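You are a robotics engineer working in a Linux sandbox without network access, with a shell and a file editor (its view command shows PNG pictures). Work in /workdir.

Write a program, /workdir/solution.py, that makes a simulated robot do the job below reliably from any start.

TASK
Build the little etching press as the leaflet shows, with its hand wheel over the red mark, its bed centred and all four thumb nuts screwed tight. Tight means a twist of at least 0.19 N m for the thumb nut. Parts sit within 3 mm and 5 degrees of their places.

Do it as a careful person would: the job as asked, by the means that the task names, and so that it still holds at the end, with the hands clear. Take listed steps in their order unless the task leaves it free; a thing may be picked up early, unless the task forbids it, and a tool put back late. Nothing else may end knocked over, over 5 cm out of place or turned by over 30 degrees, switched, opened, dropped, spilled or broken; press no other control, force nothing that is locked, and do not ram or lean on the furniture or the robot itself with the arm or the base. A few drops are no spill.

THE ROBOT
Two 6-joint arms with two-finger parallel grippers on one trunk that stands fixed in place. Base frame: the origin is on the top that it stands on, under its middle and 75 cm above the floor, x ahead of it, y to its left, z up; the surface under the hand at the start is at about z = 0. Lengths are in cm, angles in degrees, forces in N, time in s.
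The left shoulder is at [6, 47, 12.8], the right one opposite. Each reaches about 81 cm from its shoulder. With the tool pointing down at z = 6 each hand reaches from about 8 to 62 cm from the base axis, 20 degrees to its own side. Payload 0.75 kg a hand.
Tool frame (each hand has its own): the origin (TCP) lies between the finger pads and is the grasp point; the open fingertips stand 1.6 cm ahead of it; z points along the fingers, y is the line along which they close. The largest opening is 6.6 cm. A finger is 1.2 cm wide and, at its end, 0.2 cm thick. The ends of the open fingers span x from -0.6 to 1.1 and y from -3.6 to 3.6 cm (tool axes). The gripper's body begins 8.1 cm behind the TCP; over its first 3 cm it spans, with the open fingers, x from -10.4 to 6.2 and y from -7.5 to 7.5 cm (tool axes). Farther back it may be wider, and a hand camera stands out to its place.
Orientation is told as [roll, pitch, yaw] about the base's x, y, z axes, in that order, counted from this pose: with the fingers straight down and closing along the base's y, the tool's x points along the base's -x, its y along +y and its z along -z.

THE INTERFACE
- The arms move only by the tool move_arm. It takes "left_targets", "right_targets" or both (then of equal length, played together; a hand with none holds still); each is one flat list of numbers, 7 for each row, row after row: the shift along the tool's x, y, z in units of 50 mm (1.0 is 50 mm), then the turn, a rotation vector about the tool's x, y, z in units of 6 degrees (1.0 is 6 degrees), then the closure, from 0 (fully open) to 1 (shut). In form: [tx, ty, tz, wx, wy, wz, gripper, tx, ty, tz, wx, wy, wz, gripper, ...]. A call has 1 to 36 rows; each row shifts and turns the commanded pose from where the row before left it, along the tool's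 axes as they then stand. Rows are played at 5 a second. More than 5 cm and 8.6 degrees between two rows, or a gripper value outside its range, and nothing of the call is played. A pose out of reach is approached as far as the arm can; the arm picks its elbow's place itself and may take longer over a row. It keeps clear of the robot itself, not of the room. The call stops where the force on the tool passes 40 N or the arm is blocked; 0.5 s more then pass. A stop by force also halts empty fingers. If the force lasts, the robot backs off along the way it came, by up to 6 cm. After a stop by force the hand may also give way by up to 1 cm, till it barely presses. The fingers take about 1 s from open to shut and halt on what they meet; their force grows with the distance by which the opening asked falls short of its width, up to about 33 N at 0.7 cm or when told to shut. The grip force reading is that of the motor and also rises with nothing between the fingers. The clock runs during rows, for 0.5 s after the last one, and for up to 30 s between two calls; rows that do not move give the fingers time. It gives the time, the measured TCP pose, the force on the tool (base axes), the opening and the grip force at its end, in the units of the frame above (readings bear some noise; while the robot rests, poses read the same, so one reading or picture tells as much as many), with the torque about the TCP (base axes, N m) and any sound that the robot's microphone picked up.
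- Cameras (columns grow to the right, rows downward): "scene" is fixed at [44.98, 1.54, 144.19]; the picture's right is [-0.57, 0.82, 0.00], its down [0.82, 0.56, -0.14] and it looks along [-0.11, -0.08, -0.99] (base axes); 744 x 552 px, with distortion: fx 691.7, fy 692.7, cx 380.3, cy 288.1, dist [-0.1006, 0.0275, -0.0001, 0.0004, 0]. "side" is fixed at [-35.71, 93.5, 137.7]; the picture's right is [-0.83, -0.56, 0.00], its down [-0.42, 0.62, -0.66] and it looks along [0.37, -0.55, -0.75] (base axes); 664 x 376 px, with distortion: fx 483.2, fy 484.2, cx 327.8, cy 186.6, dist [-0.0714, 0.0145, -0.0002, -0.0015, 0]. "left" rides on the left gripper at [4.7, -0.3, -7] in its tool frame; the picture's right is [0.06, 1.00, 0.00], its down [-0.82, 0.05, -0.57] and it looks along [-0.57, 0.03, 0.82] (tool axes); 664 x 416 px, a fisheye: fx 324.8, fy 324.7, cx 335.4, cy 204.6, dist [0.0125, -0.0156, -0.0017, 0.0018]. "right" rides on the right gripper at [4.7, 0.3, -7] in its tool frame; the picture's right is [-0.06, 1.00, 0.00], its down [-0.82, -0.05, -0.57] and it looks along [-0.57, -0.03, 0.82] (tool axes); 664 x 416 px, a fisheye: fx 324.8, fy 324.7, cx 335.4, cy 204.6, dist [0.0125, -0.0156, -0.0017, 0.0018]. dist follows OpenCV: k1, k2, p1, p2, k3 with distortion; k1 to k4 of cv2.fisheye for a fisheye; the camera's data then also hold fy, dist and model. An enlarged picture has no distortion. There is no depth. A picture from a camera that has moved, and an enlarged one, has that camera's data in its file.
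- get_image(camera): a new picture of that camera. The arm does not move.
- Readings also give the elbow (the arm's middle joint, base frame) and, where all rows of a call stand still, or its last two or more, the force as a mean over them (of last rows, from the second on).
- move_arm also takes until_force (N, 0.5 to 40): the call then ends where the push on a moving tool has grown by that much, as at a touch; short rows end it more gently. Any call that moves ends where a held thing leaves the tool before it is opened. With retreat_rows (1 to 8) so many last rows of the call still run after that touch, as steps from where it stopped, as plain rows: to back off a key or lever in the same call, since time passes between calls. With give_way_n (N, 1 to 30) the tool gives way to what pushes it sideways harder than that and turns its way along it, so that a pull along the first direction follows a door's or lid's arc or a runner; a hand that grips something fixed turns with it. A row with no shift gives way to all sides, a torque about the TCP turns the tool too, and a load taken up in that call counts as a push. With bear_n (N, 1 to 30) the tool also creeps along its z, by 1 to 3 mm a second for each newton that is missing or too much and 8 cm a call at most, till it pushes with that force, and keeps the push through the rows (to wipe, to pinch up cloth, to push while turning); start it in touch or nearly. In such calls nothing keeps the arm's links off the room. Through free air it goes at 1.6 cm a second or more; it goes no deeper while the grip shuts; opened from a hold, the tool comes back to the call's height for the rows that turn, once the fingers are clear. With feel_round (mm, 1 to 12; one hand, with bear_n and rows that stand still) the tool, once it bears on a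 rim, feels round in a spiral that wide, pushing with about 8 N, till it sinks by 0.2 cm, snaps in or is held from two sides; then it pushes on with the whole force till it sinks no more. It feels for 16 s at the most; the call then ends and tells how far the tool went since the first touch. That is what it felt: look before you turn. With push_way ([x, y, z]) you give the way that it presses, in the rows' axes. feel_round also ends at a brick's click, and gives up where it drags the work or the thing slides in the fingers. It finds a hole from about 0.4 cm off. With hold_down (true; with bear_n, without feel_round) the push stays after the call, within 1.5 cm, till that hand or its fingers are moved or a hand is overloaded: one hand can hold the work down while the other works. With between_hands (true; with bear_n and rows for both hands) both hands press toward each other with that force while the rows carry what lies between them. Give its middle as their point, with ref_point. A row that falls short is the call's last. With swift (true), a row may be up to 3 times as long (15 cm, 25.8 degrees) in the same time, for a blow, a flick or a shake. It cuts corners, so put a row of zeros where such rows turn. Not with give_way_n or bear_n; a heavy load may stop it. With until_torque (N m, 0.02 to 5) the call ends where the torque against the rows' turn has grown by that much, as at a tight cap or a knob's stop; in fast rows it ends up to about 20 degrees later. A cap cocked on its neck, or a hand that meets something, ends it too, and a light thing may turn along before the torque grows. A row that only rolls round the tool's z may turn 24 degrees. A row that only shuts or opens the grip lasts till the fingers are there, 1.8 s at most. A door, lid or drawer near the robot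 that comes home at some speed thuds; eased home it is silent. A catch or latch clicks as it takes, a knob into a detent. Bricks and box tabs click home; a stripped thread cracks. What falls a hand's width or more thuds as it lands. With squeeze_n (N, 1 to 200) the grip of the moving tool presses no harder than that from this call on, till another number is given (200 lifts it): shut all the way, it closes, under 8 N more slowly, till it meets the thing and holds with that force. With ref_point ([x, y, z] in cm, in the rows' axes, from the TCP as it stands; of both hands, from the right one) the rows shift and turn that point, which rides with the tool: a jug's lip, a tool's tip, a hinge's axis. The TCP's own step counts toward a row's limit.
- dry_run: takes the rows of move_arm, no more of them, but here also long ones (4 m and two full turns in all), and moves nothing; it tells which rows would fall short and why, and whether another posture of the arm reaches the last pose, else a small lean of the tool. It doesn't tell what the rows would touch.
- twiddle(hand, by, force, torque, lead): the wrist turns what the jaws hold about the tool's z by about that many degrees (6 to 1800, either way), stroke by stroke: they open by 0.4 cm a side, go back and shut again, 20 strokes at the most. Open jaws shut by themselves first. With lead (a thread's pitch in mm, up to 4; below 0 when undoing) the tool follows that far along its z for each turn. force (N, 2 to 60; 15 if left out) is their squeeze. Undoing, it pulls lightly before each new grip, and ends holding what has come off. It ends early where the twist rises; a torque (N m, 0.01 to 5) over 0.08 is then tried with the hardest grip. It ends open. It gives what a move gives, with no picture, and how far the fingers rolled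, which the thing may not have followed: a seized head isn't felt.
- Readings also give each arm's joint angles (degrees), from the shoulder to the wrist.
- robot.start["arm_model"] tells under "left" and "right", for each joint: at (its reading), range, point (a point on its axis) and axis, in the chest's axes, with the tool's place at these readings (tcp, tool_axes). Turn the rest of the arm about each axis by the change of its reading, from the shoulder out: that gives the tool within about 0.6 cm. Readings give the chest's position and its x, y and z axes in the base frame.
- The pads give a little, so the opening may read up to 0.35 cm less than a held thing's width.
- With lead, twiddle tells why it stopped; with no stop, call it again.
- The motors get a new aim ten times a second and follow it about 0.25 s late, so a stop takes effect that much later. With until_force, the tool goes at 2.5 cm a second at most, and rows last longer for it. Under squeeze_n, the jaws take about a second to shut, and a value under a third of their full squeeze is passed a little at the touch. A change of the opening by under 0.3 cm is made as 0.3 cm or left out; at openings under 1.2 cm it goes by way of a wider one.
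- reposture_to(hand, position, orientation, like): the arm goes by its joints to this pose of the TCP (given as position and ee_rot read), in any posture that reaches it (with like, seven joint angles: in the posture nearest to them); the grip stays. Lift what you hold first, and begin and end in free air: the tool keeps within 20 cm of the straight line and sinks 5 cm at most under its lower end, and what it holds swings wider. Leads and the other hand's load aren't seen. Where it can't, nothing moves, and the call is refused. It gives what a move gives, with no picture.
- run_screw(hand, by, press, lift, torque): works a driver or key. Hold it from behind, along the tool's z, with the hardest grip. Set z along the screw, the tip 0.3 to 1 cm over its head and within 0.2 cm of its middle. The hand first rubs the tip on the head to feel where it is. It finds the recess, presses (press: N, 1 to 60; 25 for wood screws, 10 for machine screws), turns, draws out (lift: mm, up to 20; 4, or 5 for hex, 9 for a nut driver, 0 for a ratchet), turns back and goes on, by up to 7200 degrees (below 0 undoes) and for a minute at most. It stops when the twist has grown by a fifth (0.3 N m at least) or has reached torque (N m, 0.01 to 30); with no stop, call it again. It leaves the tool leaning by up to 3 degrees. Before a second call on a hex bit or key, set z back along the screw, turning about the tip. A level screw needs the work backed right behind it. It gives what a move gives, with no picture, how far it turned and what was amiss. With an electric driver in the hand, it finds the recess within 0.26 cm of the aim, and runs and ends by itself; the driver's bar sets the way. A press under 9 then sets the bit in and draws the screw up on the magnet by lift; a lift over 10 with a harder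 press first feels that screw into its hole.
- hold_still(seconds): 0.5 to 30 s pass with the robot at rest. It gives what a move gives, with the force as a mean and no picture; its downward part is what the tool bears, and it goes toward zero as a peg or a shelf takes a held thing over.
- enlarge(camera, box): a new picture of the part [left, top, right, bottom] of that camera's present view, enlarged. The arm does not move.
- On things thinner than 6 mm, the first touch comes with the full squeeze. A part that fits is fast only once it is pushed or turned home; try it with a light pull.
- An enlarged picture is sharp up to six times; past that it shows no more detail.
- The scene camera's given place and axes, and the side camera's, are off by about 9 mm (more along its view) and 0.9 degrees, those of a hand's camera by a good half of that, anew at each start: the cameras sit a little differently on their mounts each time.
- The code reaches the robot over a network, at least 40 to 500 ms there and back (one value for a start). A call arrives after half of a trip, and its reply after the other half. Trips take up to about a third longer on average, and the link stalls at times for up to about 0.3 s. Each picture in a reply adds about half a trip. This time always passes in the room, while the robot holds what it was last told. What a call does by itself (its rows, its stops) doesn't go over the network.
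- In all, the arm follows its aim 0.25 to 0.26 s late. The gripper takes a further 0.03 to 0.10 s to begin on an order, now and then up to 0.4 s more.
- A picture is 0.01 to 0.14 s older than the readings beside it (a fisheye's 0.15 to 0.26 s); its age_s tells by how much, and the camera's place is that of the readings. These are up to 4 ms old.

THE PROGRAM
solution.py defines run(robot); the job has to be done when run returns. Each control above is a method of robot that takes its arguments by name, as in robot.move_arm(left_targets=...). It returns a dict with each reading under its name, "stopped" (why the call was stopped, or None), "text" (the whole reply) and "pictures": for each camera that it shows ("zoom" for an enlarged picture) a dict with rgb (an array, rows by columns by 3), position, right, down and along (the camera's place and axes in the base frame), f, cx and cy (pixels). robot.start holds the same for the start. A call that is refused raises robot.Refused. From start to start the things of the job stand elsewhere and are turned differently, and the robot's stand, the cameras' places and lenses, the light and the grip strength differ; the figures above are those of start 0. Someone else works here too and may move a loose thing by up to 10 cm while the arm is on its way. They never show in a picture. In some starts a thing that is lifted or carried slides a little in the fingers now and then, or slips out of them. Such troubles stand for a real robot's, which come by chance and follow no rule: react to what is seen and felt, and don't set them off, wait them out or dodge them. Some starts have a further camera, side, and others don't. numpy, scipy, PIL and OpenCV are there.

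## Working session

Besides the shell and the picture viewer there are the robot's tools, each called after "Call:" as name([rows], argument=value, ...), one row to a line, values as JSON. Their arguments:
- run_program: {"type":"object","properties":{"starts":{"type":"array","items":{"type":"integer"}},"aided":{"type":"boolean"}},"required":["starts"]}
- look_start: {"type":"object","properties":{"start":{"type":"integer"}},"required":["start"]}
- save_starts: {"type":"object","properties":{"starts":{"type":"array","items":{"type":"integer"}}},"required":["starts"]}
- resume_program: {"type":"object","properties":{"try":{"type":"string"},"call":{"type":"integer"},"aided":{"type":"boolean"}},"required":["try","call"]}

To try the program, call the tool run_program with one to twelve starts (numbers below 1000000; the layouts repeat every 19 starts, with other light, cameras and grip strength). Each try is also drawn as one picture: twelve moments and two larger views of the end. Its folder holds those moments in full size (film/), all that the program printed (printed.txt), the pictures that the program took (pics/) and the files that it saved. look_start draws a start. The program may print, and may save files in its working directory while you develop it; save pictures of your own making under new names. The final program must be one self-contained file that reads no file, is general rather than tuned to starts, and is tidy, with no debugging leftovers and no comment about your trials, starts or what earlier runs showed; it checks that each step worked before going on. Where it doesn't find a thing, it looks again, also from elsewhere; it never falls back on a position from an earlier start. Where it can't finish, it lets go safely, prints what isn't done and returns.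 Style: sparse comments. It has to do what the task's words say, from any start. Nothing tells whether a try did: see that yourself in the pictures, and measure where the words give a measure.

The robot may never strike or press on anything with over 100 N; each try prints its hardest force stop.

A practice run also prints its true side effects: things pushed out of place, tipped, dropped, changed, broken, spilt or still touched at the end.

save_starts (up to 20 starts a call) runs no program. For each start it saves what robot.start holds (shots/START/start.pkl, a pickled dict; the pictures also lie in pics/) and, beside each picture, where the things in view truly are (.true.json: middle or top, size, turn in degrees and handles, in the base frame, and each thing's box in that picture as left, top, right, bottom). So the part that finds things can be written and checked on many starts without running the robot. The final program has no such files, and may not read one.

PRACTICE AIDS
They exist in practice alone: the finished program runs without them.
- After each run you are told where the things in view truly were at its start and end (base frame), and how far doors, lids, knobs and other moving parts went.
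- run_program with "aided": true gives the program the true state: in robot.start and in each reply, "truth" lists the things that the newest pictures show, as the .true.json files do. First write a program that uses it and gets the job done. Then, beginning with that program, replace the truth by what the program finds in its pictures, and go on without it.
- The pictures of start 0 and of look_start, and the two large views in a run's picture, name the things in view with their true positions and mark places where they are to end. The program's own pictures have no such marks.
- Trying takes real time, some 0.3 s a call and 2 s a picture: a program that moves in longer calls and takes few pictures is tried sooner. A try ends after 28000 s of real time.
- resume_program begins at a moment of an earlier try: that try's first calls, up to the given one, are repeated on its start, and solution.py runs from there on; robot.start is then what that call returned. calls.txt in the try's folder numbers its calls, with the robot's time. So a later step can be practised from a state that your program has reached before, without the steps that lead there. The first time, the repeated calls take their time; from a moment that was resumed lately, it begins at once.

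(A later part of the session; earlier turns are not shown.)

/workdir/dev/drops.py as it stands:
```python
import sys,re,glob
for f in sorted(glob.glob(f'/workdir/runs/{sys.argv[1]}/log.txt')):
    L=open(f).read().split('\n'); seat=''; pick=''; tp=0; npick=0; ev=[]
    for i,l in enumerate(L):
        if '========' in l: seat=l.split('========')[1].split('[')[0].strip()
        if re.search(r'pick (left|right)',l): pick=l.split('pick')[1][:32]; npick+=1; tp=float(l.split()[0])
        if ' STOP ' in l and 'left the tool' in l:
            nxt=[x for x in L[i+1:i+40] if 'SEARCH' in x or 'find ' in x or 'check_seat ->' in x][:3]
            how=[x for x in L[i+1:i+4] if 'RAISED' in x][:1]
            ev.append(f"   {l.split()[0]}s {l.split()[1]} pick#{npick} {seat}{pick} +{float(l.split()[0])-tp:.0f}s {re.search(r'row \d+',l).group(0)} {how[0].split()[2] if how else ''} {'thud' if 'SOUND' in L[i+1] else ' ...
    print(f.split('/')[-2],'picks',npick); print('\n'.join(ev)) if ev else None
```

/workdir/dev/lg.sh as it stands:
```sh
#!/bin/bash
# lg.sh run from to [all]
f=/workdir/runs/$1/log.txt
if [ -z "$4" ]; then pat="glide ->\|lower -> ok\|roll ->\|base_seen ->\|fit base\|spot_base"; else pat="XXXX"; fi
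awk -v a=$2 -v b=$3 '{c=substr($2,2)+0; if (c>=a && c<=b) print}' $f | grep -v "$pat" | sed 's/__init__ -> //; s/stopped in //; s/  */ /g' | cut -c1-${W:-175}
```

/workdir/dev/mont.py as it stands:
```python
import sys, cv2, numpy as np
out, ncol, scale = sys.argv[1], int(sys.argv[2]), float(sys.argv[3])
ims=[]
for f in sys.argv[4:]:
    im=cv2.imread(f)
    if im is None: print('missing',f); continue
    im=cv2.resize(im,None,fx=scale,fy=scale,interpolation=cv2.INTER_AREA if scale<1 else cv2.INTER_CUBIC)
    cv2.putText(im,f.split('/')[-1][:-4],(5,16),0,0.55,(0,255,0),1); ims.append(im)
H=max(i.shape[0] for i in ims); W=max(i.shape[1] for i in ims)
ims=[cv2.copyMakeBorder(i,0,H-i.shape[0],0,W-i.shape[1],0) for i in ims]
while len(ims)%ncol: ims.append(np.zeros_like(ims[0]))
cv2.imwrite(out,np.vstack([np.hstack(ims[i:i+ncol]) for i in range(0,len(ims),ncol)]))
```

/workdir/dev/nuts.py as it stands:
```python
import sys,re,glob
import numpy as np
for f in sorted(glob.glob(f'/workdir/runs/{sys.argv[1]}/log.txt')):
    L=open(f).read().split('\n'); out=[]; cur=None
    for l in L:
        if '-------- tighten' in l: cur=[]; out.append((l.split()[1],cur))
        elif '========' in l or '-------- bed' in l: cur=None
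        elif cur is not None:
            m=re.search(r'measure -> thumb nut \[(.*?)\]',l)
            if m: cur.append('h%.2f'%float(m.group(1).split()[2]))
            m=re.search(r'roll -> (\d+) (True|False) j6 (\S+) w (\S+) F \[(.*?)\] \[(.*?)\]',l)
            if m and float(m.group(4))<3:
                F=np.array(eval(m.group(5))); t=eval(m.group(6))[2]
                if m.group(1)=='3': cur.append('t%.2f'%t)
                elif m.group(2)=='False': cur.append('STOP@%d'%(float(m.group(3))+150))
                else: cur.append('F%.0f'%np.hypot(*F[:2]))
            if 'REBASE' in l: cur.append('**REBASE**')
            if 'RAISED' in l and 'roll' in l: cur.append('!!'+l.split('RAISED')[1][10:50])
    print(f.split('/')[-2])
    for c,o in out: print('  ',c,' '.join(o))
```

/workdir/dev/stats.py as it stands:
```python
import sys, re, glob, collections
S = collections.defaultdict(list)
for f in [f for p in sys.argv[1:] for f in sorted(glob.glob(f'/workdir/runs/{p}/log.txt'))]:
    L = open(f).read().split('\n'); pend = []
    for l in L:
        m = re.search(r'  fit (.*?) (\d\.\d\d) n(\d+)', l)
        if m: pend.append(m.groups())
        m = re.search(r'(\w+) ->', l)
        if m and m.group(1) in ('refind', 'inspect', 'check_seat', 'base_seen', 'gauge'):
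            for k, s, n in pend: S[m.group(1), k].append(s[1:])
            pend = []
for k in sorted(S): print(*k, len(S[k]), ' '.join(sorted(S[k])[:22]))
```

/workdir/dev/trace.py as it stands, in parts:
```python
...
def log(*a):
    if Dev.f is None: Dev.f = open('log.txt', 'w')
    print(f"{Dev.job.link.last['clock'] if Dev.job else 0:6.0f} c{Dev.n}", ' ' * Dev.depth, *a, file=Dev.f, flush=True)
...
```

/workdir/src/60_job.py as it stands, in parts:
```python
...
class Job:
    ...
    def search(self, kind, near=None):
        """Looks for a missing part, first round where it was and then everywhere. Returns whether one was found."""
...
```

View /tmp/m.png

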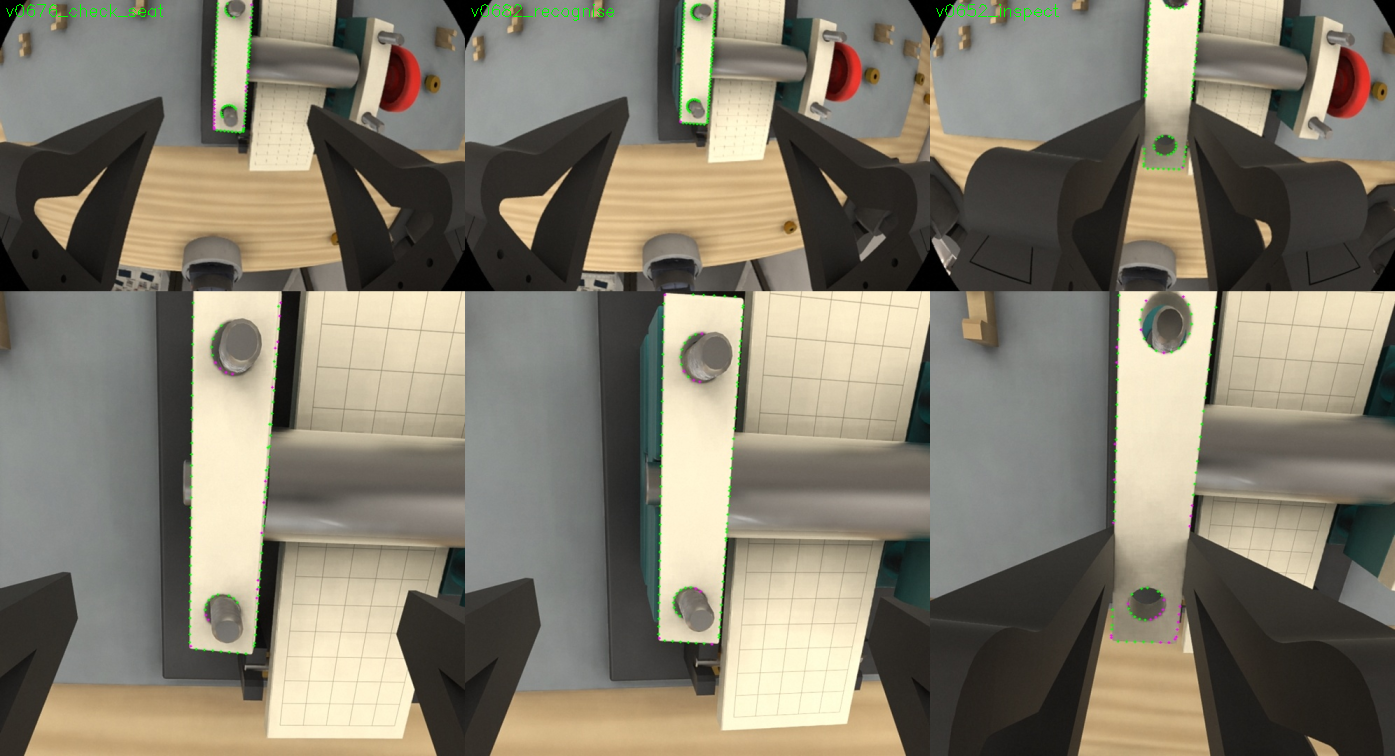

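```bash
cd /workdir && grep -H "NOT SEATED" runs/02[01]_*/log.txt | grep -v start54 | sed 's/runs.//; s/.log.txt//' | cut -c1-140; python3 dev/nuts.py '021*' | cut -c1-230; python3 dev/drops.py '021*' | cut -c1-200 | head -30
```

```text
020_start22:  1140 c602   check_seat -> NOT SEATED [ 0.01 -0.    0.64] TRUE [-0.1  0.   0.1] t10
020_start22:  1197 c640   check_seat -> NOT SEATED [-0.08 -0.01  0.63] TRUE [-0.1  0.   0.1] t10
020_start32:   961 c623   check_seat -> NOT SEATED [0.11 0.09 0.98] TRUE [-0.1  0.   0. ] t0
021_start39:   568 c313   check_seat -> NOT SEATED [-0. -0. -0.]
021_start56:  1224 c709   check_seat -> NOT SEATED [0.1  0.02 0.96] TRUE [-0. -0.  0.] t0
021_start11
   c712 h0.70 F0 h0.63 F2 h0.53 F2 h0.43 F1 h0.33 F2 h0.22 F3 h0.14 F3 h0.08 F5 h0.03 STOP@129 t0.16 t0.16 t0.23 t0.29 t0.26 t0.32 t0.35 t0.40 h-0.03
   c851 h0.74 F1 h0.65 F2 h0.58 F1 h0.45 F1 h0.36 F2 h0.23 F1 h0.13 F0 h0.06 F3 h0.02 STOP@143 t0.19 t0.25 t0.26 t0.27 t0.35 t0.38 h-0.01
   c988 h0.69 F0 h0.65 F1 h0.58 F1 h0.48 F1 h0.38 F3 h0.26 F2 h0.20 F3 h0.11 F3 h0.05 STOP@177 t0.19 t0.25 t0.30 t0.35 t0.35 t0.44 h-0.01
   c1139 h0.77 F1 h0.63 F2 h0.54 F3 h0.45 F1 h0.33 F1 h0.23 F1 h0.12 F0 h0.10 F1 h0.02 STOP@136 t0.17 t0.22 t0.23 t0.30 t0.32 t0.41 h0.00
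021_start39
021_start41
   c698 h0.70 F2 h0.63 F1 h0.53 F2 h0.44 F1 h0.34 F1 h0.25 F1 h0.14 F1 h0.08 F2 h0.02 STOP@120 t0.18 t0.18 t0.16 t0.12 t0.10 t-0.02 t0.05 t0.10 t0.19 t0.20 t0.26 t0.30 t0.34 t0.33 t0.39 h-0.03
   c864 h0.72 F1 h0.63 F1 h0.53 F1 h0.44 F1 h0.34 F1 h0.22 F0 h0.13 F3 h0.05 F2 h0.02 STOP@114 t0.17 t0.25 t0.24 t0.27 t0.36 t0.36 t0.33 t0.34 t0.37 t0.36 t0.07 t0.40 h-0.03
   c1004 h0.75 F1 h0.66 F2 h0.58 F2 h0.47 F1 h0.38 F1 h0.29 F1 h0.17 F1 h0.11 F3 h0.04 STOP@108 t0.16 t0.24 t0.18 t0.14 t0.14 t0.14 t0.03 t0.06 t0.18 t0.25 t0.28 t0.26 t0.34 t0.37 t0.35 t0.32 h-0.00 STOP@10 t0.25 t0.38 h0.00
   c1191 h0.73 F3 h0.64 F1 h0.54 F1 h0.43 F3 h0.34 F1 h0.24 F5 h0.15 F2 h0.08 F4 h0.02 STOP@97 t0.25 t0.25 t0.32 t0.36 t0.38 h-0.03
021_start42
   c686 h0.70 F0 h0.61 F1 h0.52 F0 h0.43 F2 h0.31 F1 h0.22 F1 h0.12 F3 h0.08 F1 h0.02 STOP@123 t0.18 t0.19 t0.23 t0.27 t0.26 t0.34 t0.34 t0.37 t0.41 h-0.03
   c821 h0.72 F1 h0.64 F1 h0.50 F1 h0.42 F1 h0.33 F1 h0.22 F1 h0.13 F1 h0.06 F1 h0.01 STOP@121 t0.20 t0.24 t0.25 t0.29 t0.28 t0.26 t0.24 t0.16 t0.00 t0.10 t0.10 t0.26 t0.33 t0.38 h-0.04
   c971 h0.69 F0 h0.63 F1 h0.54 F1 h0.45 F1 h0.33 F0 h0.25 F1 h0.15 F1 h0.07 F2 h0.00 STOP@131 t0.20 t0.25 t0.27 t0.27 t0.21 t0.20 t0.12 t0.02 t0.09 t0.13 t0.27 t0.34 t0.36 t0.43 h-0.03
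   c1128 h0.76 F2 h0.60 F5 h0.51 F1 h0.42 F0 h0.32 F1 h0.22 F0 h0.13 F1 h0.06 F2 h0.01 STOP@131 t0.19 t0.22 t0.26 t0.32 t0.35 t0.42 h-0.04
021_start43
   c684 h0.73 F2 h0.63 F1 h0.52 F1 h0.43 F3 h0.33 F0 h0.23 F1 h0.14 F1 h0.08 F2 h0.02 STOP@108 t0.19 t0.24 t0.26 t0.28 t0.30 t0.35 t0.37 t0.34 t0.31 t0.32 t0.29 t0.32 t0.34 t0.21 t0.36 t0.32 h-0.02 STOP@3 t0.31 t0.26 t0.22 t0.24 t
   c858 h0.74 F1 h0.64 F1 h0.54 F3 h0.44 F3 h0.34 F2 h0.24 F1 h0.14 F1 h0.09 F2 h0.03 STOP@136 t0.22 t0.18 t0.25 t0.29 t0.29 t0.33 t0.31 t0.14 t0.34 t0.36 t0.40 h-0.01
   c996 h0.74 F1 h0.65 F1 h0.55 F1 h0.44 F2 h0.36 F1 h0.25 F1 h0.17 F2 h0.10 F3 h0.03 STOP@137 t0.20 t0.24 t0.25 t0.25 t0.29 t0.38 h-0.02
   c1239 h0.76 F4 h0.63 F5 h0.54 F1 h0.43 F1 h0.33 F4 h0.23 F2 h0.14 F3 h0.07 F3 h0.05 STOP@144 t0.19 t0.22 t0.26 t0.32 t0.32 t0.35 t0.32 t0.24 t0.31 t0.36 t0.27 t0.24 t0.21 t0.33 t0.24 t0.23 h0.01 STOP@-9 t0.27 t0.30 t0.26 t0.26 
021_start52
   c690 h0.72 F0 h0.64 F1 h0.52 F1 h0.45 F0 h0.34 F3 h0.24 F1 h0.16 F1 h0.09 F2 h0.04 STOP@131 t0.15 t0.21 t0.22 t0.26 t0.28 t0.22 t0.14 t0.06 t0.02 t0.00 t0.07 t0.27 t0.32 t0.32 t0.38 h-0.02
   c833 h0.75 F1 h0.63 F3 h0.53 F1 h0.45 F0 h0.36 F3 h0.25 F4 h0.14 F2 h0.09 F6 h0.03 STOP@102 t0.21 t0.26 t0.31 t0.33 t0.36 t0.45 h-0.01
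   c972 h0.76 F3 h0.64 F1 h0.54 F2 h0.45 F3 h0.34 F2 h0.24 F2 h0.15 F2 h0.08 F3 h0.02 STOP@99 t0.24 t0.30 t0.39 h-0.03
   c1126 h0.77 F1 h0.67 F6 h0.58 F3 h0.47 F4 h0.37 F1 h0.27 F2 h0.17 F2 h0.11 F3 h0.06 STOP@141 t-0.09 t0.15 t0.07 t0.09 t0.16 t0.15 t0.21 t0.27 t0.30 t0.34 t0.36 t0.42 h-0.00
021_start53
   c614 h0.79 F2 h0.66 F1 h0.52 F2 h0.46 F1 h0.33 F3 h0.25 F1 h0.13 F1 h0.10 F2 h0.02 STOP@125 t0.20 t0.21 t0.25 t0.29 t0.25 t0.20 t0.08 t0.09 t0.13 t0.06 t0.18 t0.32 t0.29 t0.35 t0.42 h-0.03
   c761 h0.75 F0 h0.66 F1 h0.55 F1 h0.45 F1 h0.36 F1 h0.26 F1 h0.17 F1 h0.10 F2 h0.03 STOP@133 t0.21 t0.24 t0.29 t0.33 t0.39 h-0.02
   c895 h0.72 F1 h0.66 F0 h0.54 F0 h0.45 F1 h0.35 F0 h0.25 F2 h0.16 F1 h0.10 F1 h0.03 STOP@137 t0.17 t0.22 t0.27 t0.15 t0.19 t0.14 t0.12 t-0.03 t0.01 t0.11 t0.24 t0.32 t0.36 t0.40 h-0.02
   c1106 h0.73 F0 h0.64 F1 h0.54 F2 h0.45 F1 h0.35 F1 h0.26 F1 h0.16 F5 h0.09 F2 h0.02 STOP@126 t0.24 t0.25 t0.34 t0.40 h-0.01
021_start54
021_start55
   c923 h0.72 F0 h0.61 F1 h0.53 F2 h0.43 F2 h0.32 F1 h0.25 F1 h0.13 F3 h0.08 F4 h0.03 STOP@148 t0.17 t0.19 t0.24 t0.19 t0.14 t0.03 t0.08 t0.06 t0.06 t0.13 t0.25 t0.28 t0.33 t0.34 t0.37 t0.43 h-0.02
   c1074 h0.74 F2 h0.62 F2 h0.52 F2 h0.44 F2 h0.34 F1 h0.24 F1 h0.14 F3 h0.08 F8 h0.02 STOP@128 t0.18 t0.17 t0.16 t0.09 t0.08 t0.05 t-0.03 t0.03 t0.21 t0.21 t0.26 t0.28 t0.31 t0.34 t0.40 h-0.02
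   c1215 h0.75 F0 h0.65 F1 h0.55 F1 h0.43 F1 h0.35 F0 h0.26 F1 h0.15 F2 h0.08 F1 h0.02 STOP@100 t0.22 t0.26 t0.26 t0.36 t0.38 h-0.00
   c1374 h0.72 F4 h0.65 F1 h0.54 F3 h0.44 F4 h0.34 F0 h0.25 F3 h0.14 F4 h0.09 F4 h0.02 STOP@157 t0.14 t0.16 t-0.01 t0.04 t0.08 t0.05 t0.12 t0.18 t0.22 t0.23 t0.27 t0.29 t0.37 t0.40 h-0.02
021_start56
   c760 h0.73 F1 h0.62 F2 h0.53 F1 h0.44 F1 h0.35 F1 h0.24 F0 h0.14 F4 h0.08 F1 h0.01 STOP@120 t0.18 t0.17 t0.19 t0.15 t0.11 t-0.05 t0.05 t0.02 t0.14 t0.20 t0.28 t0.30 t0.33 t0.37 t0.38 h-0.04
   c908 h0.74 F0 h0.61 F4 h0.53 F2 h0.42 F2 h0.33 F0 h0.24 F0 h0.14 F6 h0.06 F2 h0.01 STOP@137 t0.21 t0.27 t0.31 t0.31 t0.35 t0.37 t0.44 h-0.05
   c1056 h0.73 F1 h0.65 F1 h0.55 F2 h0.46 F1 h0.34 F2 h0.26 F1 h0.17 F3 h0.10 F3 h0.03 STOP@141 t0.22 t0.22 t0.27 t0.31 t0.32 t0.40 h-0.01
   c1196 h0.75 F1 h0.64 F1 h0.53 F0 h0.45 F6 h0.34 F1 h0.24 F0 h0.14 F2 h0.08 F3 h0.02 STOP@126 t0.21 t0.19 t0.14 t0.12 t-0.09 t0.06 t-0.01 t0.09 t0.22 t0.24 t0.28 t0.31 t0.33 t0.42 h-0.02
021_start11 picks 25
021_start39 picks 8
   276s c149 pick#2 bearing block right (12.0,-2.9,1.6) l1 e79 r0 +13s row 6 go thud -> search SEARCH  [14.28 -3.26 0. ] ; find  next 0.26 | 0.58 [13.73 -3.6 1.48] yaw14 tilt0.0
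   314s c172 pick#3 bearing block right (13.7,-3.6,1.5) l1 e79 r0 +14s row 10 go  -> search SEARCH  [ 32.36 -11.51 0. ] ; find  next 0.00
021_start41 picks 24
021_start42 picks 24
021_start43 picks 25
   1748s c1163 pick#24 thumb nut right (14.1,-0.1,0.8) l0 e69 r0 +12s row 5 go thud -> search SEARCH  [15.13 -0.16 0. ] ; find  next 0.00
021_start52 picks 25
   434s c261 pick#6 thin roller left (35.7,27.4,2.0) l0 e100 r0 +14s row 7 go  -> search SEARCH  [31. 15.61 0. ] ; find  next 0.00
021_start53 picks 23
021_start54 picks 31
   1253s c843 pick#24 bridge bar left (32.5,-1.5,10.6) l14 e54 r +8s row 6 glide  -> check_seat -> NOT SEATED [-0.04 0.03 0.61] TRUE [-0. -0. 0.1] t10
   2017s c1341 pick#31 bridge bar right (32.6,-1.5,10.6) l29 e33  +10s row 6 glide  -> check_seat -> NOT SEATED [0.08 0.01 1.73] TRUE [-0.1 0.2 0.1] t16
021_start55 picks 32
   254s c148 pick#1 bearing block left (26.9,21.7,2.3) l1 e104 r0 +12s row 5 glide  -> search SEARCH  [27.1 21.51 0. ] ; find  next 0.37 | 0.70 [26.98 21.76 2.3 ] yaw0 tilt0.0
   662s c422 pick#11 sleeve right (19.0,-43.8,0.7) l9 e136  +11s row 5 go  -> search SEARCH  [ 29.63 -41.45 0. ] ; find  next 0.62 | 0.64 [ 23.79 -42.8 1.49] yaw-0 tilt0.0
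   693s c444 pick#12 sleeve right (23.8,-42.8,1.5) l0 e133  +9s row 5 glide  -> search SEARCH  [ 23.98 -42.65 0. ] ; find  next 0.46 | 0.68 [ 23.87 -42.66 1.49] yaw-0 tilt0.0
   955s c593 pick#17 bed right (34.0,-19.0,1.4) l9 e99 r +9s row 6 glide  -> search SEARCH  [ 33.06 -19.08 0. ] ; find  next 0.65 | 0.68 [ 33.63 -19.17 1.39] yaw6 tilt0.0
   1284s c802 pick#24 bridge bar right (13.8,-0.0,0.5) l0 e68 r0 +10s row 6 glide  -> search SEARCH  [13.99 0.11 0. ] ; find  next 0.39 | 0.68 [14.61 -0.02 0.47] yaw2 tilt10.1
   1335s c826 pick#25 bridge bar right (14.6,0.0,0.4) l9 e64 r0. +9s row 6 glide  -> search SEARCH  [15.5 0.11 0. ] ; find  next 0.35 | 0.67 [15.85 -0.67 0.43] yaw5 tilt7.5
   2019s c1334 pick#31 thumb nut right (29.1,-53.0,0.8) l0 e125  +9s row 6 glide  -> search SEARCH  [ 29.33 -52.97 0. ] ; find  next 0.00 | 0.73 [ 28.76 -53.23 0.84] yaw-3 tilt0.0
021_start56 picks 26
   805s c460 pick#13 bed right (33.4,-21.2,1.4) l0 e94 r +9s row 6 glide  -> search SEARCH  [ 33.75 -20.9 0. ] ; find  next 0.48 | 0.70 [ 33.33 -21.18 1.4 ] yaw0 tilt0.0
```

```bash
cd /workdir && python3 dev/stats.py '021*' | cut -c1-220 | head -40; python3 dev/ins.py '021*' | cut -c1-200 | head -30; grep -h "measure -> bed" runs/021*/log.txt | cut -c1-80 | awk '{printf "%s %s%s | ", $1,$6,$7}'
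```

```text
base_seen base 781 .52 .54 .56 .56 .58 .58 .58 .58 .58 .58 .58 .58 .59 .59 .59 .59 .59 .59 .60 .60 .60 .60
base_seen bearing block 2 .79 .80
base_seen bed 5 .78 .84 .84 .84 .87
base_seen bridge bar 19 .01 .01 .04 .06 .16 .17 .18 .20 .34 .35 .40 .40 .42 .46 .47 .82 .84 .85 .89
base_seen notch 2 .68 .69
base_seen thumb nut 300 .46 .49 .49 .57 .57 .58 .59 .59 .59 .59 .60 .60 .60 .60 .60 .60 .60 .60 .60 .61 .61 .61
check_seat bearing block 39 .06 .60 .61 .61 .61 .62 .62 .63 .64 .64 .64 .64 .65 .65 .66 .66 .66 .67 .67 .67 .67 .68
check_seat bed 9 .83 .85 .85 .86 .86 .89 .91 .91 .92
check_seat bridge bar 31 .63 .65 .72 .72 .73 .74 .74 .74 .75 .75 .76 .77 .77 .77 .77 .77 .78 .78 .79 .80 .80 .80
check_seat lower roller 9 .47 .51 .54 .54 .57 .61 .62 .64 .65
check_seat sleeve 36 .60 .60 .62 .63 .63 .65 .66 .66 .66 .67 .67 .67 .69 .70 .71 .71 .72 .72 .73 .74 .74 .74
check_seat thin roller 18 .57 .60 .62 .63 .63 .64 .65 .66 .66 .66 .69 .69 .70 .72 .73 .74 .75 .76
check_seat thumb nut 32 .58 .58 .58 .59 .59 .59 .59 .59 .60 .60 .61 .61 .61 .61 .62 .62 .62 .62 .63 .63 .63 .63
check_seat top roller 9 .60 .62 .63 .63 .65 .66 .69 .70 .71
inspect bearing block 110 .02 .42 .50 .51 .54 .54 .55 .55 .56 .60 .60 .61 .62 .63 .63 .64 .64 .65 .66 .66 .66 .67
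inspect bed 35 .77 .77 .78 .78 .79 .79 .79 .80 .80 .81 .82 .83 .85 .85 .86 .88 .88 .88 .88 .89 .89 .89
inspect bridge bar 79 .53 .57 .58 .61 .62 .64 .64 .65 .66 .67 .67 .68 .68 .69 .69 .70 .71 .71 .71 .72 .72 .72
inspect lower roller 57 .45 .48 .54 .57 .58 .59 .59 .60 .62 .62 .62 .63 .64 .67 .68 .71 .71 .71 .71 .72 .72 .72
inspect lower roller+ 10 .56 .56 .57 .59 .59 .59 .59 .60 .61 .61
inspect notch 54 .32 .44 .50 .54 .55 .56 .56 .57 .59 .62 .63 .63 .63 .64 .65 .66 .66 .66 .67 .67 .67 .67
inspect sleeve 85 .25 .50 .51 .52 .52 .53 .53 .53 .54 .55 .55 .55 .55 .55 .56 .57 .57 .57 .59 .59 .60 .60
inspect thin roller 36 .03 .51 .54 .57 .57 .57 .58 .58 .58 .59 .60 .60 .60 .60 .61 .61 .61 .61 .62 .63 .63 .63
inspect thin roller+ 18 .58 .60 .60 .60 .61 .62 .63 .64 .64 .64 .64 .65 .65 .66 .67 .67 .68 .70
inspect thumb nut 111 .46 .50 .54 .55 .55 .55 .55 .56 .56 .57 .57 .57 .57 .58 .58 .58 .60 .60 .60 .60 .60 .60
inspect top roller 9 .63 .65 .67 .67 .68 .69 .71 .72 .75
inspect top roller+ 9 .58 .60 .62 .62 .62 .63 .63 .66 .67
== bearin z1.5 21
  1_39 c385 l l7 e26 r1.30 n7 dz0.16 F7 in
  1_43 c160 l l8 e27 r1.30 n2 dz0.13 F7 in
  1_55 c239 l l9 e28 r0.90 n4 dz-0.01 F6 in
  1_11 c185 l l8 e29 r1.30 n7 dz-0.12 F7 in
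  1_11 c176 l l8 e30 r1.30 n3 dz0.02 F8 BLOCKED
  1_56 c175 l l9 e31 r1.30 n6 dz-0.13 F7 in
  1_52 c152 l l9 e32 r1.30 n3 dz-0.03 F5 in
  1_42 c160 l l9 e33 r1.30 n6 dz-0.27 F6 in
  1_54 c173 l l8 e33 r1.30 n2 dz0.03 F7 in
== lower  z2.3 41
  1_39 c1393 r l10 e43 r0.10 n6 dz0.55 F5 BLOCKED
  1_39 c1259 r l8 e46 r0.10 n8 dz0.28 F4 BLOCKED
  1_39 c1295 r l8 e46 r0.10 n10 dz0.30 F6 BLOCKED
  1_39 c1108 r l1 e51 r0.10 n2 dz0.22 F4 BLOCKED
  1_56 c237 r l0 e52 r0.10 n5 dz-0.31 F1 in
  1_39 c1077 r l1 e53 r0.10 n3 dz0.35 F4 BLOCKED
  1_39 c471 r l0 e54 r0.10 n4 dz0.51 F4 BLOCKED
  1_39 c505 r l0 e54 r0.10 n2 dz0.27 F3 BLOCKED
  1_39 c600 r l1 e54 r0.10 n5 dz0.42 F4 BLOCKED
  1_39 c627 r l0 e54 r0.10 n4 dz0.41 F3 BLOCKED
  1_39 c713 r l1 e54 r0.10 n5 dz0.11 F3 BLOCKED
  1_39 c745 r l1 e54 r0.10 n2 dz0.06 F4 BLOCKED
  1_39 c857 r l1 e54 r0.10 n1 dz0.00 F3 BLOCKED
  1_39 c946 r l1 e54 r0.10 n2 dz-0.07 F4 BLOCKED
  1_39 c977 r l1 e54 r0.10 n6 dz0.34 F3 BLOCKED
  1_39 c796 r l1 e55 r0.10 n3 dz0.19 F4 BLOCKED
  1_39 c822 r l1 e55 r0.10 n9 dz0.26 F3 BLOCKED
  1_39 c882 r l1 e55 r0.10 n3 dz0.27 F4 BLOCKED
  1_39 c911 r l1 e55 r0.10 n9 dz0.24 F4 BLOCKED
905 [-0.1-0.08 | 2205 [-0.12-0.08 | 740 [0.150.01 | 753 [-0.010.02 | 1928 [-0.010.01 | 952 [0.18 | 970 [-0.01-0.03 | 2305 [-0.01-0.04 | 731 [-0.01-0.01 | 2074 [-0.01-0.01 | 760 [0.220.03 | 776 [-0.030.07 | 1893 [-0.020.07 | 690 [0.24 | 702 [-0.01-0.04 | 1959 [-0.03-0.05 | 749 [0.070. | 1029 [-0.230.06 | 1042 [0.020.02 | 2235 [0.040.02 | 870 [-0.0.01 | 2154 [-0.020.01 | 
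```

```bash
cd /workdir && grep -h SOUND runs/021*/log.txt | awk '{$1="";$2="";print}' | sort | uniq -c; for r in "021_start42 930 972" "021_start43 790 858"; do set -- $r; W=150 bash dev/lg.sh $1 $2 $3 all | grep "roll ->\|measure ->\|anchor" | sed 's/F \[.*\] \[/T[/' | cut -c1-90; done | head -90
```

```text
      2   SOUND thud
 1757 c930 roll -> 3 True j6 0.6 w 2.25 T[-0.06, 0.05, 0.1]
 1758 c931 roll -> 3 True j6 3.4 w 2.23 T[0.0, 0.1, 0.1]
 1759 c932 roll -> 3 True j6 6.4 w 2.21 T[-0.05, 0.04, 0.26]
 1760 c933 roll -> 3 True j6 9.3 w 2.21 T[-0.02, 0.06, 0.33]
 1761 c934 roll -> 3 True j6 12.0 w 2.21 T[-0.01, 0.02, 0.38]
 1762 c935 anchor -> () T[0.03, -0.05, 0.05]
 1766 c937 roll -> -162 True j6 -149.4 w 3.81 T[0.01, 0.0, -0.02]
 1768 c940 measure -> thumb nut [-3. 5. -0.04] yaw 1
 1770 c941 anchor -> () T[0.05, 0.01, -0.03]
 1227 c790 roll -> 3 True j6 -18.5 w 2.26 T[0.03, -0.05, 0.34]
 1228 c791 roll -> 3 True j6 -15.4 w 2.3 T[0.02, -0.06, 0.31]
 1229 c792 roll -> 3 True j6 -12.1 w 2.31 T[0.03, -0.04, 0.32]
 1230 c793 roll -> 3 True j6 -8.9 w 2.35 T[0.08, -0.02, 0.29]
 1230 c794 roll -> 3 True j6 -6.1 w 2.35 T[0.09, 0.0, 0.32]
 1231 c795 roll -> 3 True j6 -3.3 w 2.36 T[0.02, 0.03, 0.34]
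 1232 c796 roll -> 3 True j6 0.1 w 2.33 T[0.01, 0.01, 0.21]
 1233 c797 roll -> 3 True j6 2.8 w 2.31 T[-0.07, 0.09, 0.36]
 1234 c798 roll -> 3 True j6 6.0 w 2.31 T[0.04, 0.03, 0.32]
 1234 c799 anchor -> () T[-0.08, -0.02, 0.08]
 1238 c801 roll -> -156 True j6 -149.4 w 3.83 T[-0.04, 0.03, -0.06]
 1239 c804 measure -> thumb nut [-2.99 -4.99 -0.02] yaw 6
 1243 c808 anchor -> (0.55,) T[-0.01, 0.04, 0.04]
 1244 c809 roll -> 175 False j6 -146.8 w 2.3 T[0.0, 0.01, -0.06]
 1245 c810 anchor -> (0.55,) T[0.08, 0.04, 0.02]
 1246 c811 roll -> 3 True j6 -144.9 w 2.31 T[-0.11, -0.05, 0.31]
 1247 c812 roll -> 3 True j6 -142.1 w 2.33 T[-0.11, 0.05, 0.26]
 1247 c813 roll -> 3 True j6 -138.7 w 2.35 T[-0.05, 0.04, 0.22]
 1248 c814 roll -> 3 True j6 -135.2 w 2.31 T[0.05, -0.05, 0.24]
 1249 c815 roll -> 3 True j6 -133.2 w 2.3 T[-0.1, -0.11, 0.45]
 1250 c816 anchor -> () T[0.12, -0.01, 0.08]
 1252 c818 roll -> -17 True j6 -149.4 w 3.81 T[0.0, 0.06, -0.05]
 1253 c821 measure -> thumb nut [-2.99 -4.99 -0.03] yaw 5
 1254 c822 anchor -> () T[0.03, -0.02, 0.04]
```

```bash
cd /workdir && cat > dev/nuts2.py <<'EOF'
import sys,re,glob
for f in sorted(glob.glob(f'/workdir/runs/{sys.argv[1]}/log.txt')):
    out=[]; yaw=None; cur=None
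    for l in open(f):
        m=re.search(r'measure -> thumb nut \[(.*?)\] yaw (\d+)',l)
        if m:
            if cur: print(f.split('/')[-2][4:],'yaw',yaw,'->',m.group(2),*cur); cur=None
            yaw=m.group(2)
        m=re.search(r'roll -> (\d+) (True|False) j6 (\S+) w (\S+) F \[(.*?)\] \[(.*?)\]',l)
        if m and m.group(2)=='False': cur=[f'stop{float(m.group(3)):.0f} w{m.group(4)[2:]}']
        elif m and cur and m.group(1)=='3': cur.append(f'{float(m.group(3)):.0f}:{int(100*eval(m.group(6))[2])}/{m.group(4)[2:]}')
EOF
python3 dev/nuts2.py '021_start[45]*' | cut -c1-250 | head -24; python3 dev/nuts2.py '020_start2*' | cut -c1-250 | head
```

```text
start41 yaw 29 -> 26 stop-30 w4 -28:18/4 -24:18/4 -22:16/4 -19:12/38 -16:10/35 -12:-2/32 -9:5/27 -6:10/24 -4:19/24 -1:20/21 2:26/24 5:30/24 8:34/24 11:33/24 14:39/24
start41 yaw 14 -> 27 stop-36 w27 -34:17/27 -31:25/27 -28:24/27 -25:27/27 -22:36/27 -19:36/27 -16:33/3 -13:34/32 -10:37/32 -7:36/35 -4:7/32 -1:40/32
start41 yaw 20 -> 4 stop-41 w4 -39:16/4 -36:24/4 -33:18/4 -30:14/4 -27:14/38 -24:14/35 -21:3/3 -18:6/27 -15:18/24 -12:25/24 -9:28/24 -6:26/24 -3:34/24 -0:37/24 3:35/27 6:32/27
start41 yaw 4 -> 4 stop-139 w24 -137:25/24 -134:38/24
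start41 yaw 4 -> 23 stop-53 w24 -50:25/24 -48:25/24 -45:32/24 -42:36/24 -39:38/24
start42 yaw 7 -> 25 stop-26 w22 -24:18/22 -21:19/21 -18:23/21 -15:27/21 -12:26/21 -9:34/21 -7:34/21 -4:37/22 -1:41/22
start42 yaw 26 -> 1 stop-29 w38 -27:20/38 -24:24/38 -21:25/38 -18:28/38 -15:28/38 -12:26/38 -9:24/36 -6:16/34 -3:0/3 1:10/25 3:10/23 6:26/21 9:33/21 12:38/21
start42 yaw 29 -> 10 stop-19 w38 -17:20/38 -14:25/38 -11:27/38 -8:27/38 -5:21/38 -2:20/36 1:12/33 4:2/29 7:9/24 10:13/22 13:27/21 16:34/21 19:36/21 22:43/22
start42 yaw 22 -> 23 stop-19 w21 -16:19/21 -13:22/21 -10:26/21 -8:32/21 -4:35/21 -2:42/21
start43 yaw 23 -> 6 stop-41 w24 -39:19/23 -36:24/23 -33:26/23 -30:28/23 -27:30/24 -24:35/24 -21:37/24 -18:34/26 -15:31/3 -12:32/31 -9:28/35 -6:32/35 -3:34/36 0:21/33 3:36/31 6:32/31
start43 yaw 6 -> 5 stop-147 w3 -145:31/31 -142:26/33 -139:22/35 -135:24/31 -133:45/3
start43 yaw 2 -> 9 stop-13 w28 -11:22/28 -8:18/28 -5:25/28 -2:28/28 1:28/3 4:33/31 7:31/33 10:14/33 13:34/3 16:36/3 19:40/3
start43 yaw 1 -> 7 stop-12 w24 -10:20/24 -7:24/23 -4:25/23 -1:25/24 2:28/24 5:38/24
start43 yaw 10 -> 19 stop-5 w23 -3:19/23 -0:22/23 3:26/24 6:32/24 9:32/24 12:35/24 15:32/28 18:24/31 21:31/33 24:36/36 27:27/36 30:24/38 33:21/36 36:33/35 39:24/33 42:23/3
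start43 yaw 19 -> 18 stop-159 w35 -157:27/35 -154:30/36 -151:26/4 -148:26/4 -145:20/41 -142:10/4 -139:14/4 -136:12/38 -133:8/35 -130:6/31 -127:4/28 -124:13/26 -122:32/24 -118:33/28 -116:33/31 -112:27/35
start43 yaw 18 -> 17 stop-159 w3 -157:28/31 -154:33/33
start52 yaw 11 -> 11 stop-18 w39 -16:15/39 -14:21/39 -10:22/39 -7:26/39 -5:28/39 -1:22/37 2:14/37 5:6/31 8:2/29 11:0/26 14:7/21 16:27/21 20:32/21 22:32/21 25:38/21
start52 yaw 2 -> 15 stop-48 w24 -46:21/24 -43:26/24 -40:31/24 -37:33/24 -34:36/24 -31:45/24
start52 yaw 18 -> 13 stop-50 w24 -48:24/21 -45:30/21 -42:39/24
start52 yaw 16 -> 11 stop-8 w37 -6:-9/31 -3:15/29 -0:7/26 3:9/24 6:16/21 9:15/21 12:21/21 15:27/21 18:30/21 20:34/21 24:36/21 26:42/21
start53 yaw 25 -> 24 stop-24 w38 -22:20/38 -19:21/38 -16:25/38 -13:28/38 -10:25/38 -7:20/36 -4:8/32 -1:9/3 2:13/26 5:6/24 8:18/22 11:32/2 14:28/2 17:35/22 20:42/22
start53 yaw 20 -> 8 stop-17 w22 -14:21/22 -11:24/22 -8:28/22 -6:33/22 -3:39/22
start53 yaw 30 -> 8 stop-12 w38 -10:17/38 -7:22/38 -4:27/38 -0:15/38 2:19/36 6:14/36 8:12/34 12:-3/28 15:1/24 18:11/22 20:24/2 23:32/2 26:36/2 29:40/22
start53 yaw 27 -> 23 stop-23 w22 -21:24/2 -18:25/2 -15:34/2 -12:40/22
start21 yaw 25 -> 8 stop14 w24 16:34/24 19:39/24
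start21 yaw 13 -> 8 stop-1 w24 1:33/24 4:37/24
start21 yaw 10 -> 29 stop-122 w24 -120:35/24 -117:35/24 -114:38/24
start21 yaw 2 -> 17 stop-25 w24 -23:26/24 -20:32/24 -17:38/24
start22 yaw 14 -> 4 stop-142 w29 -140:43/31
start22 yaw 12 -> 28 stop-141 w27 -138:37/27
start22 yaw 23 -> 3 stop-23 w22 -20:32/22 -18:35/24 -15:41/24
start22 yaw 30 -> 12 stop10 w24 12:35/22 15:37/24
```

```bash
cd /workdir && cat dev/drop1.py; cat dev/off.py | head -40; for r in "021_start43 1163 1215" "021_start52 261 300"; do set -- $r; W=170 bash dev/lg.sh $1 $2 $3 | grep "find\|recognise\|SEARCH\|pick"; done
```

```text
exec(open('/workdir/dev/off.py').read())
run='020_start11'; job=job_at(run,246); pm=picmap(run); LAST[0]=0; sp=job.space
th=min((t for t in sp.things if t.kind is THIN), key=lambda t:t.T[0,3]); sp.take(th)
for cs in ((288,291),[c for c in sorted(pm) if 292<c<=320],[c for c in sorted(pm) if 380<c<=408 and 'left' in pm[c]],[c for c in sorted(pm) if 440<c<=468 and 'left' in pm[c]],[c for c in sorted(pm) if 498<c<=526 and 'left' in pm[c]]):
    if not cs: continue
    ch=Chart(views_at(job,pm,cs))
    for fallen in (False,True):
        t0=time.time()
        r=ch.find(THIN,3,sp.inland&ch.clear,sp.heights,sp.placed()+sp.cradles(),None,fallen)
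        print(len(cs),fallen,f'{time.time()-t0:.1f}s',[(round(f.worth,2),round(f.score,2),f.count,f.T[:3,3],round(angle(f.T[:3,2],Z))) for f in r])
import pickle, sys, time, glob
for f in sorted(glob.glob('/workdir/src/*.py')): exec(compile(open(f).read(), f, 'exec'))
np.set_printoptions(precision=2, suppress=True, linewidth=200)
def mkview(e, file):
    T = e['T']
    v = View(dict(rgb=cv2.imread(file)[..., ::-1], position=T[:3, 3], right=T[:3, 0], down=T[:3, 1], along=T[:3, 2], f=e['f'][0], fy=e['f'][1], cx=e['c'][0], cy=e['c'][1], dist=e['dist'], model='fisheye' if e['fisheye'] else None))
    if e.get('mount') is not None: v.blind = [(finger_shape(e.get('w', OPEN)), inv(e['mount']))]
    return v
def load8(run):
    D = pickle.load(open(f'/workdir/runs/{run}/log.pkl', 'rb'))
    return D, {e['name']: (e, mkview(e, f"/workdir/runs/{run}/{e['name']}.png")) for e in D['log'] if 'T' in e}
def bgr(v, scale=1): return cv2.resize(np.ascontiguousarray(v.rgb[..., ::-1]), None, fx=scale, fy=scale, interpolation=cv2.INTER_CUBIC)
def overlay(v, shape, T, others=(), scale=1, im=None, r=20):
    if im is None: im = bgr(v, scale)
    t = Trace(v, shape, T, T[:3, 3], others)
    if len(t.uv) < 4: return im
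    o, s = t.measure(3)
    for u, oo, ss in zip(t.uv, o, s):
        cv2.circle(im, tuple((((u + .5) * scale - .5) * 16).round().astype(int)), r, (0, 255, 0) if ss > .4 and abs(oo) < 1 else (255, 0, 255), -1, cv2.LINE_AA, 4)
    return im
def mont(ims, ncol, out='/workdir/pics/m.png', scale=1):
    ims = [cv2.resize(i, None, fx=scale, fy=scale, interpolation=cv2.INTER_AREA) for i in ims]
    H = max(i.shape[0] for i in ims); W = max(i.shape[1] for i in ims)
    ims = [cv2.copyMakeBorder(i, 0, H - i.shape[0], 0, W - i.shape[1], 0) for i in ims]
    while len(ims) % ncol: ims.append(np.zeros_like(ims[0]))
    cv2.imwrite(out, np.vstack([np.hstack(ims[i:i + ncol]) for i in range(0, len(ims), ncol)]))
import json, os, re
def jview(f):
    d = json.load(open(f[:-4] + '.json')); d['rgb'] = cv2.imread(f)[..., ::-1]; return View(d)
def unpack(e):
    T = e['T']
    v = View(dict(rgb=cv2.imdecode(e['png'], 1), position=T[:3, 3], right=T[:3, 0], down=T[:3, 1], along=T[:3, 2], f=e['f'][0], fy=e['f'][1], cx=e['c'][0], cy=e['c'][1], dist=e['dist'], model='fisheye' if e['fisheye'] else None))
    v.blind = [(finger_shape(round(w, 1)), T) for w, T in e['blind']]
    return v
NAMES = {'bearing block': BLOCK, 'lower press roller': LOWER, 'thin bed roller': THIN, 'spacer sleeve': SLEEVE, 'press bed': BED, 'top press roller': TOP, 'bridge bar': BAR, 'thumb nut': NUT}
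def layout(s):
    out = []
    for f in glob.glob(f'/workdir/shots/{s % 19}/**/*.true.json', recursive=True):
        d = json.load(open(f)); d = d if isinstance(d, list) else d.get('things', d)
        for t in d:
 1752 c1167 search SEARCH thumb nut [15.13 -0.16 0. ]
 1760 c1174 find thumb nut next 0.00
 1760 c1174 find thumb nut FALLEN next 0.28
 1799 c1202 find thumb nut next 0.01 | 0.42 [14. -0.16 0.85] yaw-2 tilt0.0
 1799 c1202 find thumb nut FALLEN next 0.25
 1814 c1207 recognise -> True DOUBTFUL [13.98 -0.17 0.85] yaw-13 tilt0.0
 1822 c1212 recognise -> True [13.99 -0.1 0.83] yaw-13 tilt0.0
 1822 c1212 pick right (14.0,-0.1,0.8) l0 e69 r0.00 o4.0
 438 c265 search SEARCH thin roller [31. 15.61 0. ]
 450 c272 find thin roller next 0.00
 450 c272 find thin roller next 0.13 | 0.63 [28.99 20.05 1.59] yaw53 tilt0.0
 466 c278 recognise -> True [28.92 20.06 1.42] yaw54 tilt0.7 TRUE [0.3 0. 0.2] t90
 466 c278 pick left (28.9,20.1,1.4) l19 e120 r0.00 o2.5
 476 c283 pick -> ok w1.48
 504 c298 recognise -> True [14.04 0.03 0.77] yaw-120 tilt0.0 TRUE [-0. 0.2 0. ] t90
 504 c298 pick right (14.0,0.0,0.8) l9 e74 r0.00 o3.2
```

```bash
cd /workdir && sed -n 41,80p dev/off.py; cd runs/021_start43; python3 ../../dev/mont.py /tmp/m.png 2 0.9 chart1174.jpg chart1202.jpg
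```

```text
            if t['name'] in NAMES and all(norm(np.subtract(t['centre'], u['centre'])) > .5 for u in out): out.append(t)
    return out
def old_job(run, ck=None):
    d = pickle.load(open(ck or sorted(glob.glob(f'/workdir/runs/{run}/ck*.pkl'))[0], 'rb'))
    class Old: start = d['start']
    job = Job(Old)
    for a, e in zip(job.arms, d['arms']): a.body.set(e['x'])
    job.space.B = d['space']['B']
    return job, d
def survey_of(run):
    job, d = old_job(run); s = int(run.split('start')[1])
    n = sum('get_image' in l for l in open(f'/workdir/runs/{run}/calls.txt').readlines()[:d['n']])
    views = []
    for f in [f for f in sorted(glob.glob(f'/workdir/runs/{run}/pics/*.png'), key=lambda f: int(os.path.basename(f).split('_')[0])) if '/000_' not in f][:n]:
        v = jview(f); arm = job.arms['right' in f]
        v.q = inverse(shifted(v.T @ inv(arm.body.stated), -arm.shoulder), arm.lengths)[0]
        views.append(arm.mount(v, v.q))
    truth = layout(s); low = [t for t in truth if t['name'].startswith('lower')][0]['centre']
    M = job.space.B @ inv(frame((round(low[0] - 32.85) + 27.85, low[1] - 18.5, 2)))
    return job, views, [(NAMES[t['name']], apply(M, t['centre']), t.get('tilt', 0)) for t in truth]
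SURVEYS = ['011_start0', '011_start3', '011_start13', '011_start17'] + [f'014_start{s}' for s in (20, 25, 27, 28, 30, 34)]
def picmap(run):
    calls = [int(l.split()[0]) for l in open(f'/workdir/runs/{run}/calls.txt') if l.split()[-1] in ('enlarge', 'get_image')]
    files = sorted((f for f in glob.glob(f'/workdir/runs/{run}/pics/*.png') if '/000_' not in f), key=lambda f: int(os.path.basename(f).split('_')[0]))
    return dict(zip(calls[::-1], files[::-1]))
def job_at(run, n):
    class R: pass
    g = {}
    src = open('/workdir/dev/trace.py').read(); src = src[src.index('def restore'):src.index("wrap(Job, 'fill'")]
    class Dev: pass
    env = dict(globals(), Dev=Dev); exec(src, env)
    R.start = {}
    return env['restore'](R, f'/workdir/runs/{run}/ck{n:04d}.pkl')
def views_at(job, pm, calls):
    out = []
    for c in calls:
        v = jview(pm[c]); arm = job.arms[int(v.T[1, 3] < 0) if False else LAST[0]]
        v.q = inverse(shifted(v.T @ inv(arm.body.stated), -arm.shoulder), arm.lengths)[0]
        v.T = arm.body.poses(v.q)[0] @ arm.body.camera; v.blind = [(finger_shape(OPEN), inv(arm.body.camera))]; out.append(v)
    return out
```

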